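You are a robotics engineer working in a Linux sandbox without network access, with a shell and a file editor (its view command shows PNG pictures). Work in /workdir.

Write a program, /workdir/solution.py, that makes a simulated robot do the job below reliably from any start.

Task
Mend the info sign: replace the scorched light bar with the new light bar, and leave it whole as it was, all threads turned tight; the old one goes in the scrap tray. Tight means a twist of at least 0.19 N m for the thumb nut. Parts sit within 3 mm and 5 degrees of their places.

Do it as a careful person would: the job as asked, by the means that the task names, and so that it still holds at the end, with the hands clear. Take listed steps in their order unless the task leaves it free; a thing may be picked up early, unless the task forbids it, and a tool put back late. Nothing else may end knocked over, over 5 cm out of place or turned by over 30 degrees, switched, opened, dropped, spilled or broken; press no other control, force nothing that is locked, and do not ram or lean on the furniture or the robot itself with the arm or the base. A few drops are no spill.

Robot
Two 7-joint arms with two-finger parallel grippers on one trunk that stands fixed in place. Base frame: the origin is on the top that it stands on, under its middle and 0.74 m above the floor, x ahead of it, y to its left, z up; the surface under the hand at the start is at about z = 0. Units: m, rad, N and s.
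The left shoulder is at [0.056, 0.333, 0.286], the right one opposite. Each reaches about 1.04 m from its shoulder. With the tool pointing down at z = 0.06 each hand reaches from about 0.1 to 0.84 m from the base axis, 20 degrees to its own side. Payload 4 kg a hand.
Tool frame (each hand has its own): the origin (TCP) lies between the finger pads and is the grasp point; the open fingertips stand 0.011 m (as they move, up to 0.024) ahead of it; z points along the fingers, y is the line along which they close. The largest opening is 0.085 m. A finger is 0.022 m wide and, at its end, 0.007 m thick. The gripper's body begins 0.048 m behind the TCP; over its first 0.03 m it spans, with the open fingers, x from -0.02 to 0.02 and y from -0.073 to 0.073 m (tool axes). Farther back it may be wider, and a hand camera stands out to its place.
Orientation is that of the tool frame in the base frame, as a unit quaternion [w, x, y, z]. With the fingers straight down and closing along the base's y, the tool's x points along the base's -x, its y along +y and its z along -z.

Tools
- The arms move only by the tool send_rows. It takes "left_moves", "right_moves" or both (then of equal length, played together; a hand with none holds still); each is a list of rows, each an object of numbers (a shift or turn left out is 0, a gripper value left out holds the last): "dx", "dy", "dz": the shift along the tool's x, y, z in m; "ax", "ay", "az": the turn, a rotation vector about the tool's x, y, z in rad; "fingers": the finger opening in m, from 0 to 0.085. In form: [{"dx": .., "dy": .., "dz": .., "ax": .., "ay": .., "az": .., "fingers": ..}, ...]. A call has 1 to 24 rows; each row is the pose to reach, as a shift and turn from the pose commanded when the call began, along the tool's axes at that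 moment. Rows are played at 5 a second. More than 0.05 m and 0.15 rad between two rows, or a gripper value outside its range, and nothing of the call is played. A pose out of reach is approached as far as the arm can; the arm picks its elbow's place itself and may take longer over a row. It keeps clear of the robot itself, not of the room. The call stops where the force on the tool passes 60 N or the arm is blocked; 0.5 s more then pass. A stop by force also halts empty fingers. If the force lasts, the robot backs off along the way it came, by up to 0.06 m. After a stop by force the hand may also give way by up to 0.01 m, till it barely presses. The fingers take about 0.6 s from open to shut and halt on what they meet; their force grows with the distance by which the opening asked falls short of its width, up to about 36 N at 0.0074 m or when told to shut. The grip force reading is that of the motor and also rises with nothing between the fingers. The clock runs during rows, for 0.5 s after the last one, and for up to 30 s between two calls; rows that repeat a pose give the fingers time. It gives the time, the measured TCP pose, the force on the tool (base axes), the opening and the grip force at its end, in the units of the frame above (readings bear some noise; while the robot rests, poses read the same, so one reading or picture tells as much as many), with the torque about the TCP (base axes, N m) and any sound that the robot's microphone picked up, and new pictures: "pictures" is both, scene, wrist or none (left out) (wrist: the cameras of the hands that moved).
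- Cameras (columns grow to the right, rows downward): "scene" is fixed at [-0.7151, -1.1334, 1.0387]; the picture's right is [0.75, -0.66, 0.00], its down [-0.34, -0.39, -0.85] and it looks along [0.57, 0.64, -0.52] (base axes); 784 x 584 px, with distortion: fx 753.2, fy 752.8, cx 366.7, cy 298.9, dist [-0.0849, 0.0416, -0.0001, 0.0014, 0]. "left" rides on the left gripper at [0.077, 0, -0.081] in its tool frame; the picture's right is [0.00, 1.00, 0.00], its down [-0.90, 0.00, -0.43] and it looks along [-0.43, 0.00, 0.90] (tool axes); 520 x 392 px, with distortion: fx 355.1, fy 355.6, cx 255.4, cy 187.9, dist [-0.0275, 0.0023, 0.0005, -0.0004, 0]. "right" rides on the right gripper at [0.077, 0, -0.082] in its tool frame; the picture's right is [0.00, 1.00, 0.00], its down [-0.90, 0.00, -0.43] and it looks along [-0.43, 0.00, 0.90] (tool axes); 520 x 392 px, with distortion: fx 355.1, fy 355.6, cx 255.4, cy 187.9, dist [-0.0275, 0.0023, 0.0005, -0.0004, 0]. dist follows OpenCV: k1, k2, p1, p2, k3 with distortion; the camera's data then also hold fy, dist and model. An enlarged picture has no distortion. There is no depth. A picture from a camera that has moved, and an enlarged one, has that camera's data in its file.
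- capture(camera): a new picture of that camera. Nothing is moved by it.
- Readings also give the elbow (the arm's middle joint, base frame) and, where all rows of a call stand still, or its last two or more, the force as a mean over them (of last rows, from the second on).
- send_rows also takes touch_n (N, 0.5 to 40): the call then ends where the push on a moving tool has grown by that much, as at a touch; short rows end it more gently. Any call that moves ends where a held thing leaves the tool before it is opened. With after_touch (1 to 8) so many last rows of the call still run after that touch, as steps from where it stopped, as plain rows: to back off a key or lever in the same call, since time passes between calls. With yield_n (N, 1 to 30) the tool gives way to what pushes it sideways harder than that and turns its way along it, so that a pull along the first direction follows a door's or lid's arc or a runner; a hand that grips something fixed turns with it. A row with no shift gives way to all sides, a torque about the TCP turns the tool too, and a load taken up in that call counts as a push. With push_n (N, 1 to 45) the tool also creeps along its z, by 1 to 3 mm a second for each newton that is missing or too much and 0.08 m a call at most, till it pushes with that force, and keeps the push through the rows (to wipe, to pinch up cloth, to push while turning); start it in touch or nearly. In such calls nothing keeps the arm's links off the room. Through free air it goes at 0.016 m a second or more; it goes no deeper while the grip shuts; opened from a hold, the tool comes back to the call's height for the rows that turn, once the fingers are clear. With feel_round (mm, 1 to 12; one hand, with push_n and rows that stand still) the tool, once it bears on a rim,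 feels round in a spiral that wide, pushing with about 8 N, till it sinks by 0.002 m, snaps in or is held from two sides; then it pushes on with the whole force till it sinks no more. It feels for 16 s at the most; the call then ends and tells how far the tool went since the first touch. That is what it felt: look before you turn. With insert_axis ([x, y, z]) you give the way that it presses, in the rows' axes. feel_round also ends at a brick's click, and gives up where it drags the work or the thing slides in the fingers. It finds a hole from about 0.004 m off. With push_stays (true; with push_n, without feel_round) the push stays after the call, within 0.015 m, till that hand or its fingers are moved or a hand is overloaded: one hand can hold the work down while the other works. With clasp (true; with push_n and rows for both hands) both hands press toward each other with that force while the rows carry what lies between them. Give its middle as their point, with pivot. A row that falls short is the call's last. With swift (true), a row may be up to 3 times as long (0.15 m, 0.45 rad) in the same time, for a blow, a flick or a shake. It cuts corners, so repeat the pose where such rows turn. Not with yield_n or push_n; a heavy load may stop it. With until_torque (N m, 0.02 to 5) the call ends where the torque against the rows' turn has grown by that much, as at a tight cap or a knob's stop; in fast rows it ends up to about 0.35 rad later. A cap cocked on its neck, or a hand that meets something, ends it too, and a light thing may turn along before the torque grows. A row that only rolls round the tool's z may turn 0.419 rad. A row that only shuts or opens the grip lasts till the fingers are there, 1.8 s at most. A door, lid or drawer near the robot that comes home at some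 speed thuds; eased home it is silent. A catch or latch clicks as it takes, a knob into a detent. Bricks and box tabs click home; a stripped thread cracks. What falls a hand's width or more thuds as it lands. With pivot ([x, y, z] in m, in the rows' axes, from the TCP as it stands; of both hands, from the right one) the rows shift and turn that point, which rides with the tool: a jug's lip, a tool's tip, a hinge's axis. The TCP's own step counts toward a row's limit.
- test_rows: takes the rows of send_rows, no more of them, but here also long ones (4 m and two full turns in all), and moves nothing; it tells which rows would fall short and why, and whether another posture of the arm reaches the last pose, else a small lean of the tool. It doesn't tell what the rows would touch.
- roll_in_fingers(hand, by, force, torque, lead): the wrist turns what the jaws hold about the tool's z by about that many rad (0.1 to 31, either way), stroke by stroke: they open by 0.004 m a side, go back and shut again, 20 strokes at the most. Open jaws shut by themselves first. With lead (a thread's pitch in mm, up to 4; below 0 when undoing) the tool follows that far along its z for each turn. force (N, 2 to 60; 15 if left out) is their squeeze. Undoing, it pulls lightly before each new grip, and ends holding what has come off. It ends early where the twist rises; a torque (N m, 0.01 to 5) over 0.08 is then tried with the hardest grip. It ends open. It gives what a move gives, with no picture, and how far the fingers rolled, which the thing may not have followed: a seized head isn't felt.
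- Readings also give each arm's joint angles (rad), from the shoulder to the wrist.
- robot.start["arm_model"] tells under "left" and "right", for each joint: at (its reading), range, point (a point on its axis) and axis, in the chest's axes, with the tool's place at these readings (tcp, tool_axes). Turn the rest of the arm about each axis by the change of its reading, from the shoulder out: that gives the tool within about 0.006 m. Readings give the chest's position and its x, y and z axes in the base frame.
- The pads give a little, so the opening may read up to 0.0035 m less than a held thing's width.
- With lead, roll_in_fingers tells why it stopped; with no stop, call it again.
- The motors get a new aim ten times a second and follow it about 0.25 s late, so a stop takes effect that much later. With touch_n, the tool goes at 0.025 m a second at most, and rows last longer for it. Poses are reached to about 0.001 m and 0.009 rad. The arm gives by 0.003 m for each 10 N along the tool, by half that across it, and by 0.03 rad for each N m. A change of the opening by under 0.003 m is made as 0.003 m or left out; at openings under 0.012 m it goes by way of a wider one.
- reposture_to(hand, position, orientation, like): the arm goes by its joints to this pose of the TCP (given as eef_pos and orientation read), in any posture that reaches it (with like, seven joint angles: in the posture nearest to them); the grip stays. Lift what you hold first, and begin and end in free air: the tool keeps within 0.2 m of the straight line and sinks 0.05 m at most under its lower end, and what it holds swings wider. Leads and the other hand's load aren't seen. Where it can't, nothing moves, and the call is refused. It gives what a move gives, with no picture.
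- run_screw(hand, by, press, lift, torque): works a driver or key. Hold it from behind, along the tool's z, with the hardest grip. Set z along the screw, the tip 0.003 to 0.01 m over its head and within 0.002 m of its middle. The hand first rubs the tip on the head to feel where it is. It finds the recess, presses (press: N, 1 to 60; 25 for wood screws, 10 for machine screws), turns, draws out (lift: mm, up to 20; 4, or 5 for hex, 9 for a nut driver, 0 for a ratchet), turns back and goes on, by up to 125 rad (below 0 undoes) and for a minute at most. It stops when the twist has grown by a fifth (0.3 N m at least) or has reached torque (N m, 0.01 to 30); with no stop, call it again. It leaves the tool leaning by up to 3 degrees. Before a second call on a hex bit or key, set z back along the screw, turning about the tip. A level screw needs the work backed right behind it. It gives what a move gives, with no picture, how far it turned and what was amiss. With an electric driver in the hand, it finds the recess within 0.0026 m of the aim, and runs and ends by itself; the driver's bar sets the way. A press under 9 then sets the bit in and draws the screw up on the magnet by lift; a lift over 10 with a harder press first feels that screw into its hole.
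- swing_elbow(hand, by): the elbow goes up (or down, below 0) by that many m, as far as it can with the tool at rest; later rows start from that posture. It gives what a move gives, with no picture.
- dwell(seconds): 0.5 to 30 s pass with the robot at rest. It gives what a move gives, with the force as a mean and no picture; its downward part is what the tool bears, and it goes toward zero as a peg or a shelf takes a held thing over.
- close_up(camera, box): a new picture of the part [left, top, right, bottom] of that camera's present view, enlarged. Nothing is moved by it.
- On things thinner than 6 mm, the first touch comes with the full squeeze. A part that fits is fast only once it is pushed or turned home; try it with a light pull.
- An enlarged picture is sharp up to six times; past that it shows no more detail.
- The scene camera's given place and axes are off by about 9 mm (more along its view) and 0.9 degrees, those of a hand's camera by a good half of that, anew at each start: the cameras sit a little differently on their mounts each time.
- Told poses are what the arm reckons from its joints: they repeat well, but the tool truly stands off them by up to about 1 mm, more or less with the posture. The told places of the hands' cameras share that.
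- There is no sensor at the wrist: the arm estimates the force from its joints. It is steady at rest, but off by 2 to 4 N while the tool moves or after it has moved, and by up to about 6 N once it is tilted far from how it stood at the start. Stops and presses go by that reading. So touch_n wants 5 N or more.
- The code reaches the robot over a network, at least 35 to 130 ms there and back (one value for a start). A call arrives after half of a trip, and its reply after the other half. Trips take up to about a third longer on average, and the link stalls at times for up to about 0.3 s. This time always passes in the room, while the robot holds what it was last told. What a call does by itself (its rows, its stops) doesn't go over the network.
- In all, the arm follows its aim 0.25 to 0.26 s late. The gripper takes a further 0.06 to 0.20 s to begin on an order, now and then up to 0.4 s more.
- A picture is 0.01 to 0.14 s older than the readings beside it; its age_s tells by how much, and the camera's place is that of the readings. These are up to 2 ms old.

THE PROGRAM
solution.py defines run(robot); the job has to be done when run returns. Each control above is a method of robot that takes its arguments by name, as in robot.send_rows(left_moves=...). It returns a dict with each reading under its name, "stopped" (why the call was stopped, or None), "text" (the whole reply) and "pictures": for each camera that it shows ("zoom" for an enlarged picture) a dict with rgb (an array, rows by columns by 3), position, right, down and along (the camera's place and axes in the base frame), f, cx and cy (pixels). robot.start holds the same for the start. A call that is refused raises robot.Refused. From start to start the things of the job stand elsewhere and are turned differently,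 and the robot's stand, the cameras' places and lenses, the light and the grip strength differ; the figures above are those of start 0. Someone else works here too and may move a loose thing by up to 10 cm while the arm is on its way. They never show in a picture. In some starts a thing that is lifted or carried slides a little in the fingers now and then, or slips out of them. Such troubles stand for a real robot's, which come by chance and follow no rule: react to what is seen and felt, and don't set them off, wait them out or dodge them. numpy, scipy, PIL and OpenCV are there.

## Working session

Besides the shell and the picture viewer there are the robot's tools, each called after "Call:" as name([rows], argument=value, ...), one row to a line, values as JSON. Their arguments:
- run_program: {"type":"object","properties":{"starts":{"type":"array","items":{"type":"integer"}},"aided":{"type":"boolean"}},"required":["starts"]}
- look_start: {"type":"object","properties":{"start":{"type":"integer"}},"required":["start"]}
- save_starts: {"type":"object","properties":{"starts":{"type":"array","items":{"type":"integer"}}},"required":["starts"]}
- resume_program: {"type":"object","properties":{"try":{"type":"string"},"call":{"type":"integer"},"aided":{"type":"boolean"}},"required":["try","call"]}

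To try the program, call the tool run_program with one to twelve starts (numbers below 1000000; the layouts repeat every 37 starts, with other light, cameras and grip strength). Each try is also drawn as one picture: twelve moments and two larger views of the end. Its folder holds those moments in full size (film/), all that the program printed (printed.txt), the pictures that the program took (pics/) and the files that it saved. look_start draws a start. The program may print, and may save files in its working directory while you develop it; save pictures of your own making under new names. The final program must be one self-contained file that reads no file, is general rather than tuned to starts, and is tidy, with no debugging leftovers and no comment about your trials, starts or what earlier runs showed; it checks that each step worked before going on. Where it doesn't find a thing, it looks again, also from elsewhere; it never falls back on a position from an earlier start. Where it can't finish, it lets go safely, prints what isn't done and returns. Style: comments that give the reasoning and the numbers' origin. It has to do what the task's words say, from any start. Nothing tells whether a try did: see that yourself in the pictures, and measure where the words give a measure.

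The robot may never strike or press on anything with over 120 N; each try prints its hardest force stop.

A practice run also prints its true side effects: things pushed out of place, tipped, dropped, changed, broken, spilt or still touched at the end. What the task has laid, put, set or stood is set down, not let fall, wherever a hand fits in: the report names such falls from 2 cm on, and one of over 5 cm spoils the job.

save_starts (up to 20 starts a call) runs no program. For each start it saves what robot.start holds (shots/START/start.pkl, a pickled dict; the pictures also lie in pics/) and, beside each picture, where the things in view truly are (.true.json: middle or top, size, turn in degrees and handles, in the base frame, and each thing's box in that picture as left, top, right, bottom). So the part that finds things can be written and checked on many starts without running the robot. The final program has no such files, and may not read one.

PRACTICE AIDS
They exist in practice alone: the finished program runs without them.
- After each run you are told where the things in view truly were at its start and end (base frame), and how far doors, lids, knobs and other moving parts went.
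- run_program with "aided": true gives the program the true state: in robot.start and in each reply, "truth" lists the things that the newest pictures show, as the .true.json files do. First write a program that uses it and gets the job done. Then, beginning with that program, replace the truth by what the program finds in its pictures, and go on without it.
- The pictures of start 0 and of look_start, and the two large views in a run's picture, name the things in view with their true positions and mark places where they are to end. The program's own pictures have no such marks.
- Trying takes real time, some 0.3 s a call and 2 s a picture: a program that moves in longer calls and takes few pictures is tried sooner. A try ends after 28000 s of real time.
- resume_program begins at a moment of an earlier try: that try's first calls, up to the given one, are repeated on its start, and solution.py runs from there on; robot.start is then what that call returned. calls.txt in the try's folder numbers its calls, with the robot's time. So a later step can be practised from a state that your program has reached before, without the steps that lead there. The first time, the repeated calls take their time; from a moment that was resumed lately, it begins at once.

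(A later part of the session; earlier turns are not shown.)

```bash
cd /workdir && sed -n 1,470p src/e_job.py
```

```text
# ---------------------------------------------------------------- the job

HOVER = 0.10            # a hand looks from this far over a grasp, and again from NEAR over it
NEAR = 0.035
TRIES = 8               # at each step
SEATED = 0.002          # the task allows 3 mm; a part that rides on an edge is off by 4 mm or more
PITCH = 0.001           # of the thread
THREAD_TURNS = 6        # from where a nut's thread takes until it bears on the frame
TIGHT = 0.3             # N m: the 0.19 asked for, and the scatter of the readings on top
TUMBLED = 45 * DEG      # a part that is tilted more lies on its side or back
MEETING = (0.38, 0.0, 0.17)    # where the hands meet in a V: over the sign, and short of the leaflet
BENCH = Plan((-0.1, -0.85), (1.0, 0.85), 0.005)


class Part(Thing):
    """A thing that gets carried. `grasps` are tool poses in its frame, each with a cost for being
    less sure than the best. `entry` is how far over its seat it meets what guides it there."""

    def __init__(self, name, shape, seat, width, entry, grasps):
        super().__init__(shape, np.eye(4), name)
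        self.seat, self.width, self.entry = seat, width, entry
        self.grasps, self.costs = map(np.array, zip(*grasps))
        self.gape = width + 0.012    # leaves the fingers room between two bars or beside the wall
        self.inside = None           # its pose in the sign's frame, while it sits there


def grasp(x, y, tip_height, yaw, tilt=0.0):
    """The tool pose that puts the lowest corner of the closed fingers at a height over a point."""
    tip = pointing_down(x, y, tip_height + 0.011 * abs(np.sin(tilt)), yaw, tilt)
    return tip @ motion((0, 0, -finger_reach(0)))


def make_nut(side):
    # The fingertips stay 1.5 mm over the frame's rail. The thread takes 6 mm over the seat, and
    # the bore's mouth is 3 mm deep.
    return Part("thumb nut", NUT, level(side * STUD_X, 0, RIM_Z + EAR), 2 * NUT_RADIUS, 0.009,
                [(grasp(0, 0, RAIL_TOP - EAR + 0.0015, yaw), 0) for yaw in np.arange(8) * np.pi / 4])


def make_frame():
    # Held off a long rail's middle, so that the camera sees a corner.
    return Part("frame", FRAME, level(0, 0, RIM_Z), RAIL_WIDTH, STUD_TOP - RIM_Z,
                [(level(0, 0, 0, yaw) @ grasp(-0.045, y, 0.0025, 0), 0)
                 for yaw in (0, np.pi) for y in (-RAIL_Y, RAIL_Y)])


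def make_face():
    # Held by the raised stem of the "i"; looking past the dot, the camera sees more of it.
    return Part("face", FACE, level(0, 0, FACE_Z), 0.022, RIM_Z - FACE_Z,
                [(grasp(0, -0.015, 0.008, -np.pi / 2), 0), (grasp(0, -0.015, 0.008, np.pi / 2), 0.1)])


def make_bar(name, shape):
    # Held 2 cm off its middle, the camera sees an end. Near an arm's column or at the end of its
    # reach it has to be taken with a leaning hand, or nearer to an end.
    return Part(name, shape, level(0, 0, SLOT_Z), BAR[1], 0.008,
                [(level(0, 0, 0, yaw) @ grasp(x, 0, 0.004, 0, tilt * DEG), (tilt / 25) ** 2 + ((x + 0.02) / 0.06) ** 2)
                 for yaw in (0, np.pi) for x in (-0.05, -0.02, 0.02, 0.05)
                 for tilt in (-40, -32, -24, -12, 0, 10, 20, 30, 40)])


def rolled_over(height, angle):
    """The motion that rolls a part of some height backwards round its x, through its middle."""
    return motion((0, 0, height / 2), (-angle, 0, 0)) @ motion((0, 0, -height / 2))


def stand_ins(nut):
    """Ways to take a nut that has rolled over backwards round its x, best first. Each is a plain
    block that stands for the nut, and the block's pose over the spot where it is let go."""
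    quarters = round(tilt_of(nut.pose) / (np.pi / 2))
    x, y, z = np.array([nut.width, nut.width, NUT_HEIGHT])[[0, 2, 1] if quarters == 1 else [0, 1, 2]] / 2
    pose = nut.pose @ motion((0, 0, NUT_HEIGHT / 2), (quarters * np.pi / 2, 0, 0))
    # To turn it, the hand leans one way before a quarter turn and the other way after it, with the
    # fingertips 2 mm over the bench both times. Where there is no room for that, it is only moved.
    ways = [(2 * half, level(0, 0, z), [(grasp(0, 0, -0.004, yaw + end), 0) for end in (0, np.pi)])
            for half, yaw in ((x, np.pi / 2), (y, 0))]
    if abs(pose[2, 3] - z) < 0.0035:
        pose = relevel(pose, z)
        ways.insert(0, (2 * x, motion((0, 0, y), (np.pi / 2, 0, 0)), [
            (grasp(0, 0.002 - y + 0.011 * np.cos(tilt), 0.002 - z, np.sign(tilt) * np.pi / 2, tilt), 0)
            for tilt in (-30 * DEG, 60 * DEG)]))
    for width, release, grasps in ways:
        block = Part(nut.name, Shape([], [box(x, y, -z, z)]), None, width, 0.008, grasps)
        block.pose = pose
        yield block, release


def relevel(pose, height):
    return level(*pose[:2, 3], height, yaw_of(pose))


def merit(thing):
    return thing.shown * thing.support ** 4


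def likeliest(shape, views, plan):
    """Where a big shape is. Each view is fitted alone, since the cameras may not be calibrated yet;
    the clearest gives the pose, and all of them the support."""
    places = []
    for pose in search(shape, views, plan):
        fits = [fit(Thing(shape, pose), [view], reach=8) for view in views]
        place = Thing(shape, max(fits, key=merit).pose)
        place.shown = sum(one.shown for one in fits)
        place.support = sum(one.shown * one.support for one in fits) / max(place.shown, 1)
        places.append(place)
    return max(places, key=merit)


def same_way_round(pose, known):
    """Of a pose and its twin that is turned end for end, the one that is nearer to a known pose."""
    return pose @ level(0, 0, 0, np.pi * (pose[:3, 0] @ known[:3, 0] < 0))


def lies_at(shape, pose, place):
    """Whether a shape lies flat at a place. Sideways, a seat holds it closer than the cameras tell."""
    off = apply(pose, shape.corners()) - apply(place, shape.corners())
    return abs(off[:, 2]).max() < SEATED and length(off[:, :2]).max() < 2 * SEATED


def is_scorched(pose, views):
    """Whether the bar at a pose is dark along its middle: the burn has a quarter of the ends' light."""
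    middle, ends = (np.median([view.sample(GREEN, view.project(apply(pose, [[(x, 0, BAR[2]) for x in xs]])))
                               for view in views]) for xs in (np.linspace(-0.03, 0.03, 13), (-0.085, 0.085)))
    return middle < 0.5 * ends


def top_brightness(pose, views):
    """The darkest spot near the middle of a nut's top against the rest of it: 1 for the closed end,
    0.1 to 0.4 for the bore, and half way if no view faces it."""
    top = pose @ level(0, 0, NUT_HEIGHT)
    eyes = np.array([apply(inverse(top), view.pose[:3, 3]) for view in views])
    facing = eyes[:, 2] / length(eyes)
    if facing.max() < 0.3:
        return 0.7
    view = views[np.argmax(facing)]
    middle, ring = (view.sample(GREEN, view.project(apply(top, [np.c_[circle(radius), np.zeros(73)]])))
                    for radius in (0.0015, 0.008))
    return middle.min() / np.median(ring)


class Job:
    def __init__(self, robot):
        self.room = Room()
        self.arms = left, right = [Arm(robot, name, self.room) for name in ("left", "right")]
        left.other, right.other = right, left
        self.sign, self.tray = Thing(HOUSING, np.eye(4), "sign"), Thing(TRAY, np.eye(4), "scrap tray")
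        self.nuts, self.frame, self.face = [make_nut(side) for side in (1, -1)], make_frame(), make_face()
        self.old_bar, self.new_bar = make_bar("scorched bar", OLD_BAR), make_bar("new bar", NEW_BAR)
        self.good_bars = [make_bar("light bar", NEW_BAR) for _ in SLOT_YS[1:]]
        self.parts = [*self.nuts, self.frame, self.face, self.old_bar, *self.good_bars]
        for part in self.parts:
            part.inside = part.seat
        self.parts.append(self.new_bar)
        self.bench = None    # where on BENCH things may be set down
        self.berth = None    # where the sign is worked on
        self.lay_by = None   # the place that is kept free for the frame, with the face on it
        self.lookouts = itertools.cycle([(0.40, 0.8), (0.47, 0.4), (0.33, 1.15)])    # x and first yaw

    def things(self, but=None):
        return [thing for thing in (self.sign, self.tray, *self.parts) if thing is not but and not thing.lost]

    def use(self, arm):
        arm.other.rest()
        if not arm.load:
            arm.rise()
            arm.grip(OPEN)

    # ---- looking

    def survey(self, height):
        """Views all round from over either half of the bench, each time from other places."""
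        views, (ahead, first) = [], next(self.lookouts)
        for arm in self.arms:
            self.use(arm)
            yaws = arm.side * (first + np.arange(4) * np.pi / 2)
            tools = [pointing_down(ahead, arm.side * 0.30, height, yaw) for yaw in yaws]
            for tool in tools if arm.joints[6] > 0 else tools[::-1]:
                arm.travel(tool)
                views.append(arm.look())
        return views

    def look_at(self, point, height, yaws=np.arange(16) * np.pi / 8, arms=None, tilt=0.0):
        """A view with a point in its middle, from a height and along the handiest of some yaws."""
        tools = [aimed_at(point, height, yaw, tilt) for yaw in yaws]
        arms = arms or [arm for arm in self.arms if not arm.load]
        costs = np.array([arm.strain(tools, OPEN) + 0.1 * arm.effort(tools) for arm in arms])
        if not np.isfinite(costs).any():
            return []
        which, best = np.unravel_index(np.argmin(costs), costs.shape)
        self.use(arms[which])
        arms[which].travel(tools[best])
        return [arms[which].look()]

    def look_round(self, point, height, count, arms=None, first=0.0, tilt=0.0):
        views = []
        for yaw in first + np.arange(count) * 2 * np.pi / count:
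            views += self.look_at(point, height, yaw + np.linspace(-0.6, 0.6, 5), arms, tilt)
        return views

    def assembly(self):
        """The sign as it now looks."""
        if self.face.inside is None:
            shape = sum((CRADLES.at(level(0, y, SLOT_Z)) for y in SLOT_YS), HOUSING)
        else:
            rim = HOUSING if self.frame.inside is None else FRAME.at(self.frame.inside)
            shape = rim + FACE.at(self.face.inside)
        return Thing(shape, relevel(self.sign.pose, 0))

    def move_sign(self, pose):
        self.sign.pose = pose
        for part in self.parts:
            if part.inside is not None:
                part.pose = pose @ part.inside

    def measure(self, thing, views, hampered=False):
        """Brings a thing's pose up to date; it counts as lost if the views don't bear it out. A view
        that is `hampered` by a load and its shadow may only refine what is known, and counts only
        if it is clear one way or the other."""
        if not len(thing.shape.edges):
            return
        spread = STEADY if hampered else LOOSE if thing.rest is None else LYING
        if thing is self.sign:
            found = fit(self.assembly(), views, spread, others=self.things(thing))
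        else:
            found = self.refit(thing, views, spread)
        if hampered and (found.shown < 45 or 0.45 < found.support < 0.7):
            return
        if found.support < 0.6 or found.shown < 12:
            thing.lost = True
            raise Trouble(f"the {thing.name} isn't where it was")
        if thing is self.sign:
            self.move_sign(found.pose)
        else:
            thing.pose = found.pose

    def refit(self, thing, views, spread, start=None, reach=12):
        if start is None:
            start = thing.pose if thing.rest is None else relevel(thing.pose, thing.rest)
        starts = [start]
        if thing.shape is NEW_BAR:    # it may have caught on the wrong diodes
            starts += [start @ motion((side * np.diff(LED_XS)[0], 0, 0)) for side in (-1, 1)]
        return max((fit(Thing(thing.shape, pose), views, spread, reach, self.things(thing)) for pose in starts),
                   key=merit)

    def get_bearings(self):
        """Finds everything, and calibrates both cameras on the closed sign."""
        views = self.survey(0.45)
        for arm in self.arms:
            balance_colours(arm.camera, [view for view in views if view.camera is arm.camera])
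        sign = likeliest(SIGN, views, BENCH)
        if sign.support < 0.7:
            raise Trouble("the sign wasn't found")
        leaflet = likeliest(LEAFLET, views, Plan(BENCH.low, BENCH.high, 0.01))
        if leaflet.support < 0.55:
            raise Trouble("the leaflet wasn't found")
        self.room.leaflet = leaflet
        for arm in self.arms[::-1]:
            self.calibrate(arm, sign)
        self.move_sign(sign.pose)
        for view in views:
            view.refresh()
        self.map_bench(views)
        for thing in (self.tray, self.new_bar):
            thing.lost = True
        for thing in (self.tray, self.new_bar):
            self.identify(thing, views, BENCH)
        self.berth = self.choose_berth()

    def calibrate(self, arm, sign):
        centre = sign.pose[:3, 3] + RIM_Z * UP
        far = self.look_round(centre, 0.32, 3, [arm])
        near = self.look_round(centre, 0.15, 3, [arm])
        if len(far) > 1 and near:
            fit(sign, far, reach=20, calibrate=True)
            sign.pose = relevel(sign.pose, 0)
            fit(sign, far + near, calibrate=True)
        if len(far) < 2 or not near or sign.support < 0.8:
            arm.camera.mount = np.eye(4)
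            raise Trouble(f"the {arm.name} camera's views of the sign don't agree")

    def map_bench(self, views):
        """The bare wood that the sign stands on. That leaves out the floor, the next bench beyond
        its seam and, with all behind the leaflet, the back board."""
        wood = cv2.medianBlur(bare_bench(views, BENCH).astype(np.uint8), 3)
        wood[apply(inverse(self.room.leaflet.pose), BENCH.points())[..., 1] > 0.09] = 0
        _, pieces = cv2.connectedComponents(cv2.erode(wood, np.ones((3, 3))), connectivity=4)
        around = pieces[(length(BENCH.xy - self.sign.pose[:2, 3]) < 0.2) & (pieces > 0)]
        if not len(around):
            raise Trouble("no bare bench was found")
        self.bench = pieces == np.bincount(around).argmax()

    def is_possible(self, thing, guess):
        """A lost thing can't be in the bench or in something else, such as its twin, and can't float."""
        middles, corners = apply(guess.pose, guess.shape.boxes.mean(1)), apply(guess.pose, guess.shape.corners())
        others = self.things(thing)
        borne = corners[:, 2].min() < 0.015 or any(other.gaps(corners).min() < 0.03 for other in others)
        return borne and middles[:, 2].max() > 0 and all(other.gaps(middles).min() > 0 for other in others)

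    def guesses(self, thing, views, plan, heights):
        """The likeliest places of a lost thing, best first."""
        others = self.things(thing)
        shapes = [thing.shape, BARE_BAR] if thing.shape in (OLD_BAR, NEW_BAR) else [thing.shape]
        guesses = [fit(Thing(shape, pose), views, LOOSE, 6, others) for shape in shapes for height in heights
                   for pose in search(shape, views, plan, height, others, most=8)]
        best = []
        for guess in sorted(guesses, key=merit, reverse=True):
            if self.is_possible(thing, guess) and all(length((guess.pose - other.pose)[:2, 3]) > 0.01 for other in best):
                best.append(guess)
        return best[:4]

    def look_aslant(self, point, yaw):
        """Views along a yaw and against it that look down at 45 degrees, so that they show walls."""
        return self.look_round(point, point[2] + 0.1, 2, first=yaw, tilt=-20 * DEG)

    def recognise_nut(self, nut, guess, views):
        """A nut may stand or lie in any way. The dark bore tells its underside from its top."""
        others, free = self.things(nut), LOOSE / NUT.freedom
        standing = fit(Thing(NUT, guess.pose), views, LOOSE, 20, others)
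        starts = [level(0, 0, 0, yaw) @ rolled_over(NUT_HEIGHT, np.pi / 2) for yaw in np.arange(4) * np.pi / 4]
        tilted = max((fit(Thing(NUT, standing.pose @ start), views, free, others=others)
                      for start in [np.eye(4), *starts]), key=merit)
        found, spread = (tilted, free) if merit(tilted) > 1.7 * merit(standing) else (standing, LOOSE)
        if found.support > 0.7:
            views = self.look_aslant(found.pose[:3, 3], np.arctan2(*found.pose[1::-1, 2])) or views
            fit(found, views, spread, others=others)
        flipped = found.pose @ rolled_over(NUT_HEIGHT, np.pi)
        found.pose = max(found.pose, flipped, key=lambda pose: top_brightness(pose, views))
        if tilt_of(found.pose) > TUMBLED:
            found.pose = found.pose @ level(0, 0, 0, np.arctan2(found.pose[2, 0], -found.pose[2, 1]))
        return found

    def recognise_bar(self, bar, guess, views):
        """A bar that shows no diodes from above is looked at from both sides. If it shows none
        there either, it lies on its back."""
        found = self.refit(bar, views, LOOSE, guess.pose, reach=20)
        if found.support > 0.75 and is_scorched(found.pose, views) == (bar is self.old_bar):
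            return found
        found = fit(Thing(BARE_BAR, guess.pose), views, LOOSE, 20, self.things(bar))
        if found.support > 0.7 and self.is_possible(bar, found):
            views = self.look_aslant(found.pose[:3, 3], yaw_of(found.pose) + np.pi / 2)
            quarter = rolled_over(ROD, np.pi / 2)
            sides = [found.pose @ level(0, 0, 0, yaw) @ quarter for yaw in (0, np.pi)]
            best, side = max(((self.refit(bar, views, LYING, side), side) for side in sides), key=lambda pair: merit(pair[0]))
            found.pose = side if best.support > 0.38 else side @ quarter    # 0.6 with diodes, 0.2 without
        return found

    def identify(self, thing, views, plan, heights=(0.0,)):
        """Looks closely, from two sides, at the likeliest places of a lost thing until one bears
        it out. It may have come to lie aslant or on something else."""
        for guess in self.guesses(thing, views, plan, heights):
            close = self.look_round(guess.pose[:3, 3], 0.2, 2)
            if not close:
                continue
            if thing.shape is NUT:
                found = self.recognise_nut(thing, guess, close)
            elif thing.shape in (OLD_BAR, NEW_BAR):
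                found = self.recognise_bar(thing, guess, close)
            else:
                start = guess.pose if thing is self.face else same_way_round(guess.pose, thing.pose)
                found = self.refit(thing, close, LOOSE, start, reach=20)
            if found.support > 0.7 and found.shown > 20 and self.is_possible(thing, found):
                on_bench = abs(apply(found.pose, thing.shape.corners())[:, 2] - thing.shape.corners()[:, 2]).max() < 0.003
                thing.pose, thing.rest, thing.lost = found.pose, 0.0 if on_bench else None, False
                return
        raise Trouble(f"the {thing.name} wasn't found")

    def find(self, thing):
        """Looks for a lost thing round where it last was, and then over the whole bench."""
        place = thing.pose[:3, 3] * (1, 1, 0)
        views, plan = self.look_round(place, 0.36, 3), Plan.round(place, 0.25)
        if thing is self.sign:
            self.move_sign(same_way_round(likeliest(self.assembly().shape, views, plan).pose, thing.pose))
            thing.lost = False
            return self.measure(thing, views)
        heights = (0.0,) if thing is self.tray else (0.0, RIM_Z / 2, RIM_Z)
        try:
            self.identify(thing, views, plan, heights)
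        except Trouble:
            self.identify(thing, self.survey(0.40), BENCH, heights)
        thing.inside = None
        if thing.shape is NUT:
            x, y, z = (inverse(self.sign.pose @ thing.seat) @ thing.pose)[:3, 3]
            if np.hypot(x, y) < 0.003 and z < NUT_HEIGHT:    # it is on its stud
                thing.inside = raised(thing.seat, np.clip(z, 0, PITCH * THREAD_TURNS))

    def tell_bars_apart(self):
        views = self.look_at(self.sign.pose[:3, 3], 0.22)
        seats = [level(0, y, SLOT_Z) for y in SLOT_YS]
        bars = [self.old_bar, *self.good_bars]
        for bar, seat in zip(bars, seats):
            bar.inside = seat
        self.move_sign(self.sign.pose)
        self.measure(self.sign, views)
        scorched = [is_scorched(self.sign.pose @ seat, views) for seat in seats]
        if sum(scorched) != 1:
            raise Trouble("it isn't clear which bar is scorched")
        for bar, index in zip(bars, np.argsort(scorched)[::-1]):
            bar.seat = bar.inside = seats[index]
        self.new_bar.seat = self.old_bar.seat
        self.move_sign(self.sign.pose)

    # ---- choosing

    def spots(self, part, most=400):
        """Free places on the bench for a part, and a cost for each: nearer and roomier is better."""
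        free = self.bench.astype(np.uint8)
        kept = [self.lay_by] if part in self.nuts and self.frame.inside is not None else []
        for thing in self.things(part) + kept:
            cells = (apply(thing.pose, thing.shape.corners())[:, :2] - BENCH.low) / BENCH.cell
            cv2.fillConvexPoly(free, cv2.convexHull(cells.astype(np.int32)), 0)
        room = cv2.distanceTransform(free, cv2.DIST_L2, 5) * BENCH.cell
        headroom = self.room.gaps(BENCH.points(0.1))
        half_x, half_y, _ = part.shape.corners().max(0)
        foot = np.array(list(itertools.product(np.linspace(-half_x, half_x, 11), np.linspace(-half_y, half_y, 7))))
        places = BENCH.xy[::4, ::4][room[::4, ::4] > half_y + 0.02]
        poses, costs = [], []
        for yaw in np.arange(1 if part.shape is NUT else 12) * np.pi / 6:
            covered = places[:, None] + foot @ level(0, 0, 0, yaw)[:2, :2].T
            for place, spare, above in zip(places, BENCH.at(room, covered).min(1), BENCH.at(headroom, covered).min(1)):
                if spare > 0.015 and above > 0.03:
                    poses.append(level(*place, 0, yaw))
                    costs.append(2 * length(place - part.pose[:2, 3]) + max(1 - spare / 0.06, 0)
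                                 + max(1 - above / 0.15, 0))
        # Many of the best, and a few of all the others, in case that no hand gets at the best.
        order = np.argsort(costs)[np.unique((np.linspace(0, 1, most) ** 3 * len(costs)).astype(int))[:-1]]
        return np.reshape(poses, (-1, 4, 4))[order], np.array(costs)[order]

    def strains(self, part, poses, arms):
        """How awkward each grasp of a part is at each pose: an array by arm, pose and grasp."""
        tools = np.reshape(poses, (-1, 1, 4, 4)) @ part.grasps
        table = [arm.strain(tools, part.gape, self.things(part), (SHORTFALL, NEAR, HOVER))
                 + (0 if arm in arms else np.inf) for arm in self.arms]
        return np.reshape(table, (2, *tools.shape[:2]))

    def choose(self, part, goals, costs=0.0, arms=None, care=1):
        """The cost, arm, grasp and goal of the easiest way to bring a part to one of some goals.
        `care` is how much it matters that the grasp is a sure one."""
        table = self.strains(part, part.pose, self.arms) + self.strains(part, goals, arms or self.arms)
        table += np.reshape(costs, (-1, 1)) + care * part.costs
        for rows, arm in zip(table, self.arms):
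            there = arm.postures(np.reshape(goals, (-1, 1, 4, 4)) @ part.grasps).reshape(*rows.shape, 7)
            rows += 0.1 * np.max(abs(there - arm.postures(part.pose @ part.grasps)), 2)
        if not np.isfinite(table).any():
            return np.inf, None, None, None
        arm, goal, hold = np.unravel_index(np.argmin(table), table.shape)
        return table.min(), self.arms[arm], part.grasps[hold], goals[goal]

    def choose_or_stage(self, part, goals, arms=None, care=1):
        """Where no good grasp suits both ends, the part is first set down where it can be taken anew."""
        cost, *choice = self.choose(part, goals, 0, arms, care)
        if cost > 1.5:
            spots, costs = self.spots(part, 200)
            at_goal = self.strains(part, goals, arms or self.arms).min(1, keepdims=True) + care * part.costs
            onward = (self.strains(part, spots, self.arms) + at_goal).min((0, 2))
            staged, arm, hold, spot = self.choose(part, spots, costs / 4 + onward)
            if staged + 0.5 < cost:
                self.pick(arm, part, hold)
                self.put_down(arm, spot)
                cost, *choice = self.choose(part, goals, 0, arms, care)
        if not np.isfinite(cost):
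            raise Trouble(f"no hand can bring the {part.name} to its place")
        return choice

    # ---- handling

    def close_in(self, arm, part, hold):
        """Looks at a part on the way down to it, and closes the fingers on it."""
        self.use(arm)
```

```bash
cd /workdir && sed -n 470,940p src/e_job.py
```

```text
        self.use(arm)
        arm.travel(raised(part.pose @ hold, HOVER))
        views = [arm.look()]
        if part.inside is not None:
            self.measure(self.sign, views)
            part.rest = part.pose[2, 3]
        self.measure(part, views)
        if not np.isfinite(arm.strain(part.pose @ hold, part.gape, lifts=(0, NEAR))[0]):
            raise Trouble(f"the {part.name} is out of the {arm.name} hand's reach")
        arm.slide(raised(part.pose @ hold, NEAR))
        self.measure(part, [arm.look()] + (views if part.rest is None else []))    # two views tell the height
        arm.grip(part.gape)
        arm.approach(part.pose @ hold)
        arm.grip(0)
        if abs(arm.opening - part.width) > 0.003:
            part.lost = True
            raise Trouble(f"the fingers didn't close on the {part.name}")

    def lift(self, arm, part):
        """Draws a part out of whatever guides it. If it is caught, it is put back and not forced."""
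        start = arm.pose
        arm.load, arm.hold = part, inverse(start) @ part.pose
        part.inside = part.rest = None
        arm.slide(raised(start, part.entry + 0.008), touch_n=8)
        if arm.pose[2, 3] - start[2, 3] < part.entry:
            arm.slide(start)
            arm.load, part.lost = None, True
            raise Trouble(f"the {part.name} is caught on something")

    def pick(self, arm, part, hold):
        self.close_in(arm, part, hold)
        self.lift(arm, part)

    def check_hold(self, arm, view):
        """Measures how the load lies in the fingers: it can slide and turn between the pads."""
        part = arm.load
        if not len(part.shape.edges):
            return
        axes = abs(arm.hold[:3, :3].T).round()
        spread = np.r_[axes @ (3 * MM, 1.5 * MM, 1.5 * MM), axes @ (0.5 * DEG, 1.5 * DEG, 0.5 * DEG)]
        found = self.refit(part, [view], spread, part.pose)
        if found.support < 0.75:
            sinks, tilts = ([0], [0]) if part.shape is NUT else ((0, 0.005), range(-24, 25, 8))
            slips = [motion((x, 0, z), (0, tilt * DEG, 0)) for x in (-0.008, 0, 0.008) for z in sinks for tilt in tilts]
            slid = max((self.refit(part, [view], 3 * spread, arm.pose @ slip @ arm.hold) for slip in slips), key=merit)
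            if slid.support > found.support + 0.15:    # among so many fits, one is a little better by chance
                found = slid
        if found.support < 0.5:
            part.lost = True
            raise Trouble(f"the {part.name} can't be made out in the fingers")
        part.pose, arm.hold = found.pose, inverse(arm.pose) @ found.pose

    def lower(self, arm, place, base=None):
        """Carries the load to a place, given in the frame of the sign or tray if that is its base,
        and lowers it until it touches. Returns how far over the place it then is."""
        part = arm.load
        entry = part.entry if base is self.sign else 0.0

        def goal():
            return base.pose @ place if base else place

        def tool(height):
            return raised(goal(), height) @ inverse(arm.hold)

        def look():
            view = arm.look()
            self.check_hold(arm, view)
            if base:
                self.measure(base, [view], hampered=True)

        arm.travel(tool(max(CRUISE - goal()[2, 3], 0.045)))
        if not part.lost:    # if it isn't known how it hangs, it is felt down all the way
            look()
            arm.approach(tool(entry + 0.012))
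            look()
        if entry:
            # The arm ignores corrections under 1 mm unless they come with a longer step.
            for height in (0.008, 0.006, 0.004, 0.002):
                arm.slide(tool(entry + height))
        if not arm.slide(raised(arm.pose, goal()[2, 3] - part.pose[2, 3] - 0.015), 0.002, touch_n=6):
            raise Trouble(f"the {part.name} found nothing to stand on")
        return part.pose[2, 3] - goal()[2, 3]

    def ease_in(self, arm, depth, force, radius):
        """Gets a load that rests on an edge down to a height over its seat: by a light push, which
        is enough on a chamfer, and else by feeling round."""
        part = arm.load
        for options in ({}, {"feel_round": radius}, None):
            if (inverse(self.sign.pose) @ part.pose)[2, 3] - part.seat[2, 3] < depth:
                return
            if options is None:
                raise Trouble(f"the {part.name} didn't go into its place")
            arm.send([{}] * 3, push_n=force, **options)

    def let_go(self, arm, gape):
        """Opens the fingers and draws back; returns two views of what was left behind."""
        arm.load = None
        arm.grip(gape)
        arm.settle()
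        arm.slide(raised(arm.pose, NEAR))
        arm.grip(OPEN)
        views = [arm.look()]
        arm.slide(raised(arm.pose, HOVER - NEAR))
        return views + [arm.look()]

    def put_down(self, arm, place, base=None):
        part = arm.load
        if self.lower(arm, place, base) > 0.005 and not part.lost:
            self.bench &= length(BENCH.xy - part.pose[:2, 3]) > 0.05
            raise Trouble(f"something lies under the {part.name}")
        part.rest = place[2, 3]
        self.measure(part, self.let_go(arm, part.gape))

    def park_load(self, arm):
        """Sets down what a hand holds at the handiest free place."""
        part = arm.load
        spots, costs = self.spots(part)
        if part.shape is NUT:
            spots = spots[:, None] @ [level(0, 0, 0, yaw) for yaw in np.arange(8) * np.pi / 4]
            spots, costs = spots.reshape(-1, 4, 4), costs.repeat(8)
        tools = spots @ inverse(arm.hold)
        costs = costs + arm.strain(tools, part.gape, self.things(part), (SHORTFALL, NEAR, HOVER)) + 0.1 * arm.effort(tools)
        if not np.isfinite(costs).any():
            raise Trouble(f"there is no room to set the {part.name} down")
        self.put_down(arm, spots[np.argmin(costs)])

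    def choose_spot(self, part):
        """The arm, grasp and place with which to lay a part aside. The face goes on the frame."""
        spots, costs = self.spots(part)
        stacked = np.array([level(0, 0, RAIL_TOP, yaw) for yaw in (0, np.pi)])
        if part is self.frame and len(spots):
            strains = self.strains(self.face, spots[:, None] @ stacked, self.arms)
            strains += self.strains(self.face, self.face.pose, self.arms)
            costs += np.minimum(strains.min((0, 2)).reshape(-1, 2).min(1), 3)
        elif part is self.face:
            spots, costs = np.r_[spots, relevel(self.frame.pose, 0) @ stacked], np.r_[costs, 0, 0]
        cost, *choice = self.choose(part, spots, costs)
        if not np.isfinite(cost):
            raise Trouble(f"there is no room to lay the {part.name} aside")
        return choice

    def take_out(self, part):
        if part.inside is not None or part.rest is None:
            arm, hold, spot = self.choose_spot(part)
            self.pick(arm, part, hold)
            self.put_down(arm, spot)

    def turn_nut(self, nut):
        """Brings a nut a quarter turn nearer to upright, or first to a place where that can be done."""
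        nut.lost = True
        for block, release in stand_ins(nut):
            spots, costs = self.spots(block)
            cost, arm, hold, goal = self.choose(block, spots @ release, costs)
            if np.isfinite(cost):
                self.pick(arm, block, hold)
                self.lower(arm, goal)
                self.let_go(arm, block.gape)
                nut.pose = block.pose
                return
        raise Trouble("no hand gets at the nut as it lies")

    def turn_bar(self, bar):
        """Brings a bar a quarter turn nearer to upright by passing it from hand to hand."""
        bar.lost = True
        rod = Part(bar.name, Shape([], BARE_BAR.boxes), None, ROD, bar.entry, zip(bar.grasps, bar.costs))
        rod.pose = bar.pose @ rolled_over(BAR[2], -round(tilt_of(bar.pose) / (np.pi / 2)) * np.pi / 2)
        rod.pose[2, 3] = max(rod.pose[2, 3], 0)
        meetings = [(arm, level(*MEETING, yaw) @ rolled_over(ROD, -np.pi / 4)) for arm, yaw in zip(self.arms, (np.pi, 0))]
        cost, giver, hold, meeting = min((self.choose(rod, pose[None], arms=[arm]) for arm, pose in meetings),
                                         key=lambda option: option[0])
        if not np.isfinite(cost):
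            raise Trouble(f"no hand gets at the {bar.name} as it lies")
        self.pick(giver, rod, hold)
        giver.travel(meeting @ hold)
        self.park_load(self.hand_over(giver, rod))
        bar.pose = rod.pose

    def hand_over(self, giver, rod):
        """The other hand takes a rod by its far end, at right angles to the giver. Returns the arm
        that then holds it; the empty one draws back."""
        taker, turned = giver.other, rod.pose @ rolled_over(ROD, np.pi / 2)
        end = -0.05 * np.sign(inverse(giver.hold)[0, 3])
        tools = np.array([turned @ grasp(end, 0, 0.002, yaw) for yaw in (0, np.pi)])
        tool, back = tools[np.argmin(taker.effort(tools))], motion((0, 0, -HOVER))
        taker.grip(2 * ROD)
        taker.travel(tool @ back)
        try:
            taker.approach(tool)
            taker.grip(0)
            if abs(taker.opening - ROD) < 0.003:
                giver.load, taker.load, taker.hold = None, rod, inverse(taker.pose) @ turned
        finally:
            empty = giver if taker.load else taker
            empty.grip(2 * ROD)
            empty.slide(empty.pose @ back)
            empty.rest()
        return empty.other

    def in_tray(self, part):
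        corners = apply(inverse(self.tray.pose) @ part.pose, part.shape.corners())
        return np.all(abs(corners) < (0.118, 0.053, TRAY_TOP))

    def scrap(self):
        bar = self.old_bar
        if not self.in_tray(bar):
            places = np.array([level(0, 0, TRAY_FLOOR, yaw) for yaw in (0, np.pi)])
            self.measure(self.tray, self.look_at(self.tray.pose[:3, 3], 0.2))
            arm, hold, goal = self.choose_or_stage(bar, self.tray.pose @ places)
            self.pick(arm, bar, hold)
            self.put_down(arm, inverse(self.tray.pose) @ goal, self.tray)
            self.measure(self.tray, [arm.look()])
            if not self.in_tray(bar):
                raise Trouble("the scorched bar isn't in the tray")

    def look_at_seat(self, arm, tool):
        """Measures the sign from the posture in which a part will be fitted: the arm's own error
        is then the same both times."""
        self.use(arm)
        arm.travel(raised(tool, HOVER))
        views = [arm.look()]
        self.measure(self.sign, views)
        arm.slide(raised(tool, NEAR))
        self.measure(self.sign, views + [arm.look()])

    def fit_in(self, part):
        """Puts a part in its seat, if it isn't there yet, and checks how it sits."""
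        if part.inside is None:
            seats = [part.seat] + [part.seat @ level(0, 0, 0, np.pi)] * (part.shape is NEW_BAR)
            arm, hold, goal = self.choose_or_stage(part, self.sign.pose @ np.array(seats), care=4)
            seat = inverse(self.sign.pose) @ goal
            self.look_at_seat(arm, goal @ hold)
            self.pick(arm, part, hold)
            self.lower(arm, seat, self.sign)
            self.ease_in(arm, SEATED, force=8, radius=2)
            views = self.let_go(arm, part.gape)
        else:
            seat, part.rest, views = part.inside, None, self.look_round(part.pose[:3, 3], 0.15, 2)
        part.inside = None
        self.measure(self.sign, views)
        self.measure(part, views)
        inside = inverse(self.sign.pose) @ part.pose
        if not lies_at(part.shape, inside, seat):
            raise Trouble(f"the {part.name} doesn't sit in its seat")
        part.inside = relevel(inside, seat[2, 3])

    # ---- the nuts

    def best_strokes(self, nut, sign_pose):
        """The cost of the best way to turn a nut: its arm, and the yaws between which the hand rolls."""
        options, place = [], apply(sign_pose @ nut.seat, nut.grasps[0][:3, 3])
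        for arm in self.arms:
            yaws = arm.bearing(place) + np.sort(arm.side * np.arange(0.5, 5.8, 0.1))
            strain = arm.strain([pointing_down(*place, yaw) for yaw in yaws], nut.gape, lifts=(0, HOVER))
            options += [(strain[first:first + steps + 1].max() + 40 / steps + 0.002 * abs(2 * first + steps - len(yaws)),
                         arm, yaws[first], yaws[first + steps])
                        for steps in (40, 32, 24, 16, 10) for first in range(len(yaws) - steps)]
        return min(options, key=lambda option: option[0])

    def plan_strokes(self, nut):
        cost, *strokes = self.best_strokes(nut, self.sign.pose)
        if not np.isfinite(cost):
            raise Trouble("no hand has room to turn the nut")
        return strokes

    def choose_berth(self):
        """The sign stays where it is, unless a nut stands so near to the robot that no hand turns it
        well. Then it is drawn aside by half of the 5 cm that anything may be moved."""
        def cost(pose):
            return max(self.best_strokes(nut, pose)[0] for nut in self.nuts)

        def is_free(pose):
            foot = apply(pose, HOUSING.edges[:, :3] * (1, 1, 0) + 0.01 * UP)
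            return self.room.gaps(foot, (self.tray, self.new_bar)).min() > 0.005

        if cost(self.sign.pose) < 2.2:
            return self.sign.pose
        aside = [shifted(self.sign.pose, (*shift, 0)) for shift in circle(0.025)[:-1:9]]
        return min([self.sign.pose, *filter(is_free, aside)], key=cost)

    def make_room(self):
        if length((self.berth - self.sign.pose)[:2, 3]) > 0.01:
            cost, arm, hold, _ = self.choose(self.face, [self.berth @ self.face.inside])
            if not np.isfinite(cost):
                raise Trouble("no hand can draw the sign aside")
            self.close_in(arm, self.face, hold)
            start = arm.pose
            arm.slide(shifted(start, (self.berth - self.sign.pose)[:3, 3]), 0.003)
            arm.pressed = True
            self.move_sign(shifted(self.sign.pose, (arm.pose - start)[:3, 3]))
            self.measure(self.sign, self.let_go(arm, self.face.gape))
        self.lay_by = Thing(FRAME, self.choose_spot(self.frame)[2])

    def hold_at(self, nut, yaw):
        return inverse(nut.pose) @ relevel(nut.pose, nut.pose[2, 3]) @ level(0, 0, 0, yaw - yaw_of(nut.pose)) @ nut.grasps[0]

    def regrip(self, arm, nut, back):
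        """Lets go of the nut, rolls back, and takes it again."""
        rows = roll(0, back)
        arm.send([{"fingers": nut.gape}] + rows + [rows[-1], {**rows[-1], "fingers": 0.0}])
        if abs(arm.opening - nut.width) > 0.003:
            nut.inside, nut.lost = None, True
            raise Trouble("the nut is no longer on its stud")

    def is_loose(self, arm):
        """A pull of 2.5 mm takes about 8 N from the arm's give if the thread still holds."""
        before = arm.force[2]
        arm.send([{"dz": -0.0025}] * 2)
        if before - arm.force[2] < 3.5:
            return True
        arm.send([{"dz": 0.0025}])
        return False

    def unscrew(self, nut):
        if nut.inside is None:
            return self.take_out(nut)
        arm, low, high = self.plan_strokes(nut)
        sweep = high - low
        left = PITCH * THREAD_TURNS - (nut.inside - nut.seat)[2, 3]    # the way to the thread's end
        self.close_in(arm, nut, self.hold_at(nut, low))
        while left > -4 * PITCH:
            rise = PITCH * sweep / (2 * np.pi)
            arm.send(roll(0, -sweep, -np.clip(left, 0, rise)))
            left -= rise
            nut.inside = raised(nut.seat, PITCH * THREAD_TURNS - max(left, 0))
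            hold = inverse(arm.pose) @ self.sign.pose @ nut.inside
            if left < 0 and self.is_loose(arm):
                nut.pose = arm.pose @ hold
                self.lift(arm, nut)
                return self.park_load(arm)
            self.regrip(arm, nut, sweep)
        nut.lost = True
        raise Trouble("the nut doesn't come off")

    def start_thread(self, arm, nut, low, high):
        seats = self.sign.pose @ nut.seat @ np.array([level(0, 0, 0, yaw) for yaw in np.arange(8) * np.pi / 4])
        _, hold, _ = self.choose_or_stage(nut, seats, [arm])
        self.pick(arm, nut, hold)
        yaw = high - yaw_of(hold @ inverse(nut.grasps[0])) - yaw_of(self.sign.pose)
        self.lower(arm, nut.seat @ level(0, 0, 0, yaw), self.sign)
        self.ease_in(arm, nut.entry - 0.0015, force=5, radius=3)
        arm.send(roll(0, high - low), push_n=6)
        arm.settle()
        if self.is_loose(arm):
            raise Trouble("the nut's thread hasn't taken")
        arm.load, nut.inside = None, raised(nut.seat, PITCH * THREAD_TURNS)

    def twist_borne(self, arm, nut, back):
        """Rolls back, takes the nut, and turns it on until the fingers slip. They twist hardest as
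        they climb off one of its twelve flats, so the turn spans more than one flat. The joints'
        friction offsets the readings, so these are compared with those of a free roll."""
        def readings(count, step):
            for _ in range(count):
                arm.send([{"az": step}])
                yield arm.torque[2]

        arm.send([{"fingers": nut.gape}] + roll(0, -back))
        free = list(readings(4, 0.06))
        arm.grip(0)
        return np.mean(sorted(readings(8, 0.09))[-2:]) - np.mean(free)

    def screw_on(self, nut):
        if nut.inside is not None:    # left there by a try that failed
            self.unscrew(nut)
        arm, low, high = self.plan_strokes(nut)
        sweep = turned = high - low

        def rolled():
            return wrap(high - sweep / 2 - yaw_of(arm.pose @ inverse(nut.grasps[0]))) + sweep / 2

        self.start_thread(arm, nut, low, high)
        nut.lost = True    # until it is seen to bear on the frame
        arm.grip(nut.gape)
        arm.slide(self.sign.pose @ raised(nut.seat, PITCH * (THREAD_TURNS - sweep / (2 * np.pi)))
                  @ level(0, 0, 0, low - yaw_of(self.sign.pose)) @ nut.grasps[0])
        while turned < 2 * np.pi * (THREAD_TURNS + 3):
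            self.regrip(arm, nut, -rolled())
            room = max(arm.pose[2, 3] - (self.sign.pose @ nut.seat @ nut.grasps[0])[2, 3], 0)
            stopped = arm.send(roll(0, sweep, min(PITCH * sweep / (2 * np.pi), room)), until_torque=0.4)
            turned += rolled()
            if stopped or turned > 2 * np.pi * (THREAD_TURNS + 0.5):
                if self.twist_borne(arm, nut, rolled()) > TIGHT:
                    break
                turned += rolled()
        else:
            raise Trouble("the nut doesn't get tight")
        nut.inside = nut.seat
        views = self.let_go(arm, nut.gape)
        self.measure(self.sign, views)
        found = self.refit(nut, views, LYING * (1, 1, 5, 1, 1, 1), nut.pose)
        if found.support < 0.6 or not lies_at(NUT, found.pose, nut.pose):
            raise Trouble("the nut doesn't bear on the frame")
        nut.lost = False

    # ---- the whole

    def free_hands(self):
        for arm in self.arms:
            if arm.load:
                self.park_load(arm)
            elif arm.opening < OPEN - 0.005:
                arm.grip(min(arm.opening + 0.008, OPEN))
                arm.rise()
                arm.grip(OPEN)

    def recover(self, part):
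        """Finds a part if it is lost, and sets it upright. In the tray it may lie as it fell."""
        for _ in range(TRIES):
            if part.lost:
                self.find(part)
            if tilt_of(part.pose) < TUMBLED or (part is self.old_bar and self.in_tray(part)):
                return
            (self.turn_nut if part.shape is NUT else self.turn_bar)(part)
        raise Trouble(f"the {part.name} can't be set upright")

    def take_stock(self):
        for thing in (self.sign, self.tray):
            if thing.lost:
                self.find(thing)
        self.free_hands()
        for part in self.parts:
            self.recover(part)

    def carry_out(self, step):
        for _ in range(TRIES):
            try:
                if step != self.get_bearings:
                    self.take_stock()
                step()
                return True
            except Trouble as trouble:
                print(f"Trying again: {trouble}.")
        return False

    def withdraw(self):
        for arm in self.arms:
            arm.rest()

    def give_up(self):
        for step in (self.free_hands, self.withdraw):
            try:
                step()
            except Trouble as trouble:
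                print(f"While giving up: {trouble}.")

    def steps(self):
        do = functools.partial
        return [("find the things", self.get_bearings),
                ("make room for the work", self.make_room),
                *[("take off a thumb nut", do(self.unscrew, nut)) for nut in self.nuts],
                ("take off the frame", do(self.take_out, self.frame)),
                ("take out the face", do(self.take_out, self.face)),
                ("find the scorched bar", self.tell_bars_apart),
                ("put the scorched bar in the tray", self.scrap),
                ("fit the new bar", do(self.fit_in, self.new_bar)),
                *[("check a good bar", do(self.fit_in, bar)) for bar in self.good_bars],
                ("fit the face", do(self.fit_in, self.face)),
                ("fit the frame", do(self.fit_in, self.frame)),
                *[("screw a thumb nut tight", do(self.screw_on, nut)) for nut in self.nuts],
                ("clear the hands", self.withdraw)]


def run(robot):
    job = Job(robot)
    steps = job.steps()
    for index, (_, step) in enumerate(steps):
        if not job.carry_out(step):
            job.give_up()
            print("Not done: " + "; ".join(name for name, _ in steps[index:]) + ".")
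            return
    print("The sign is mended.")
```

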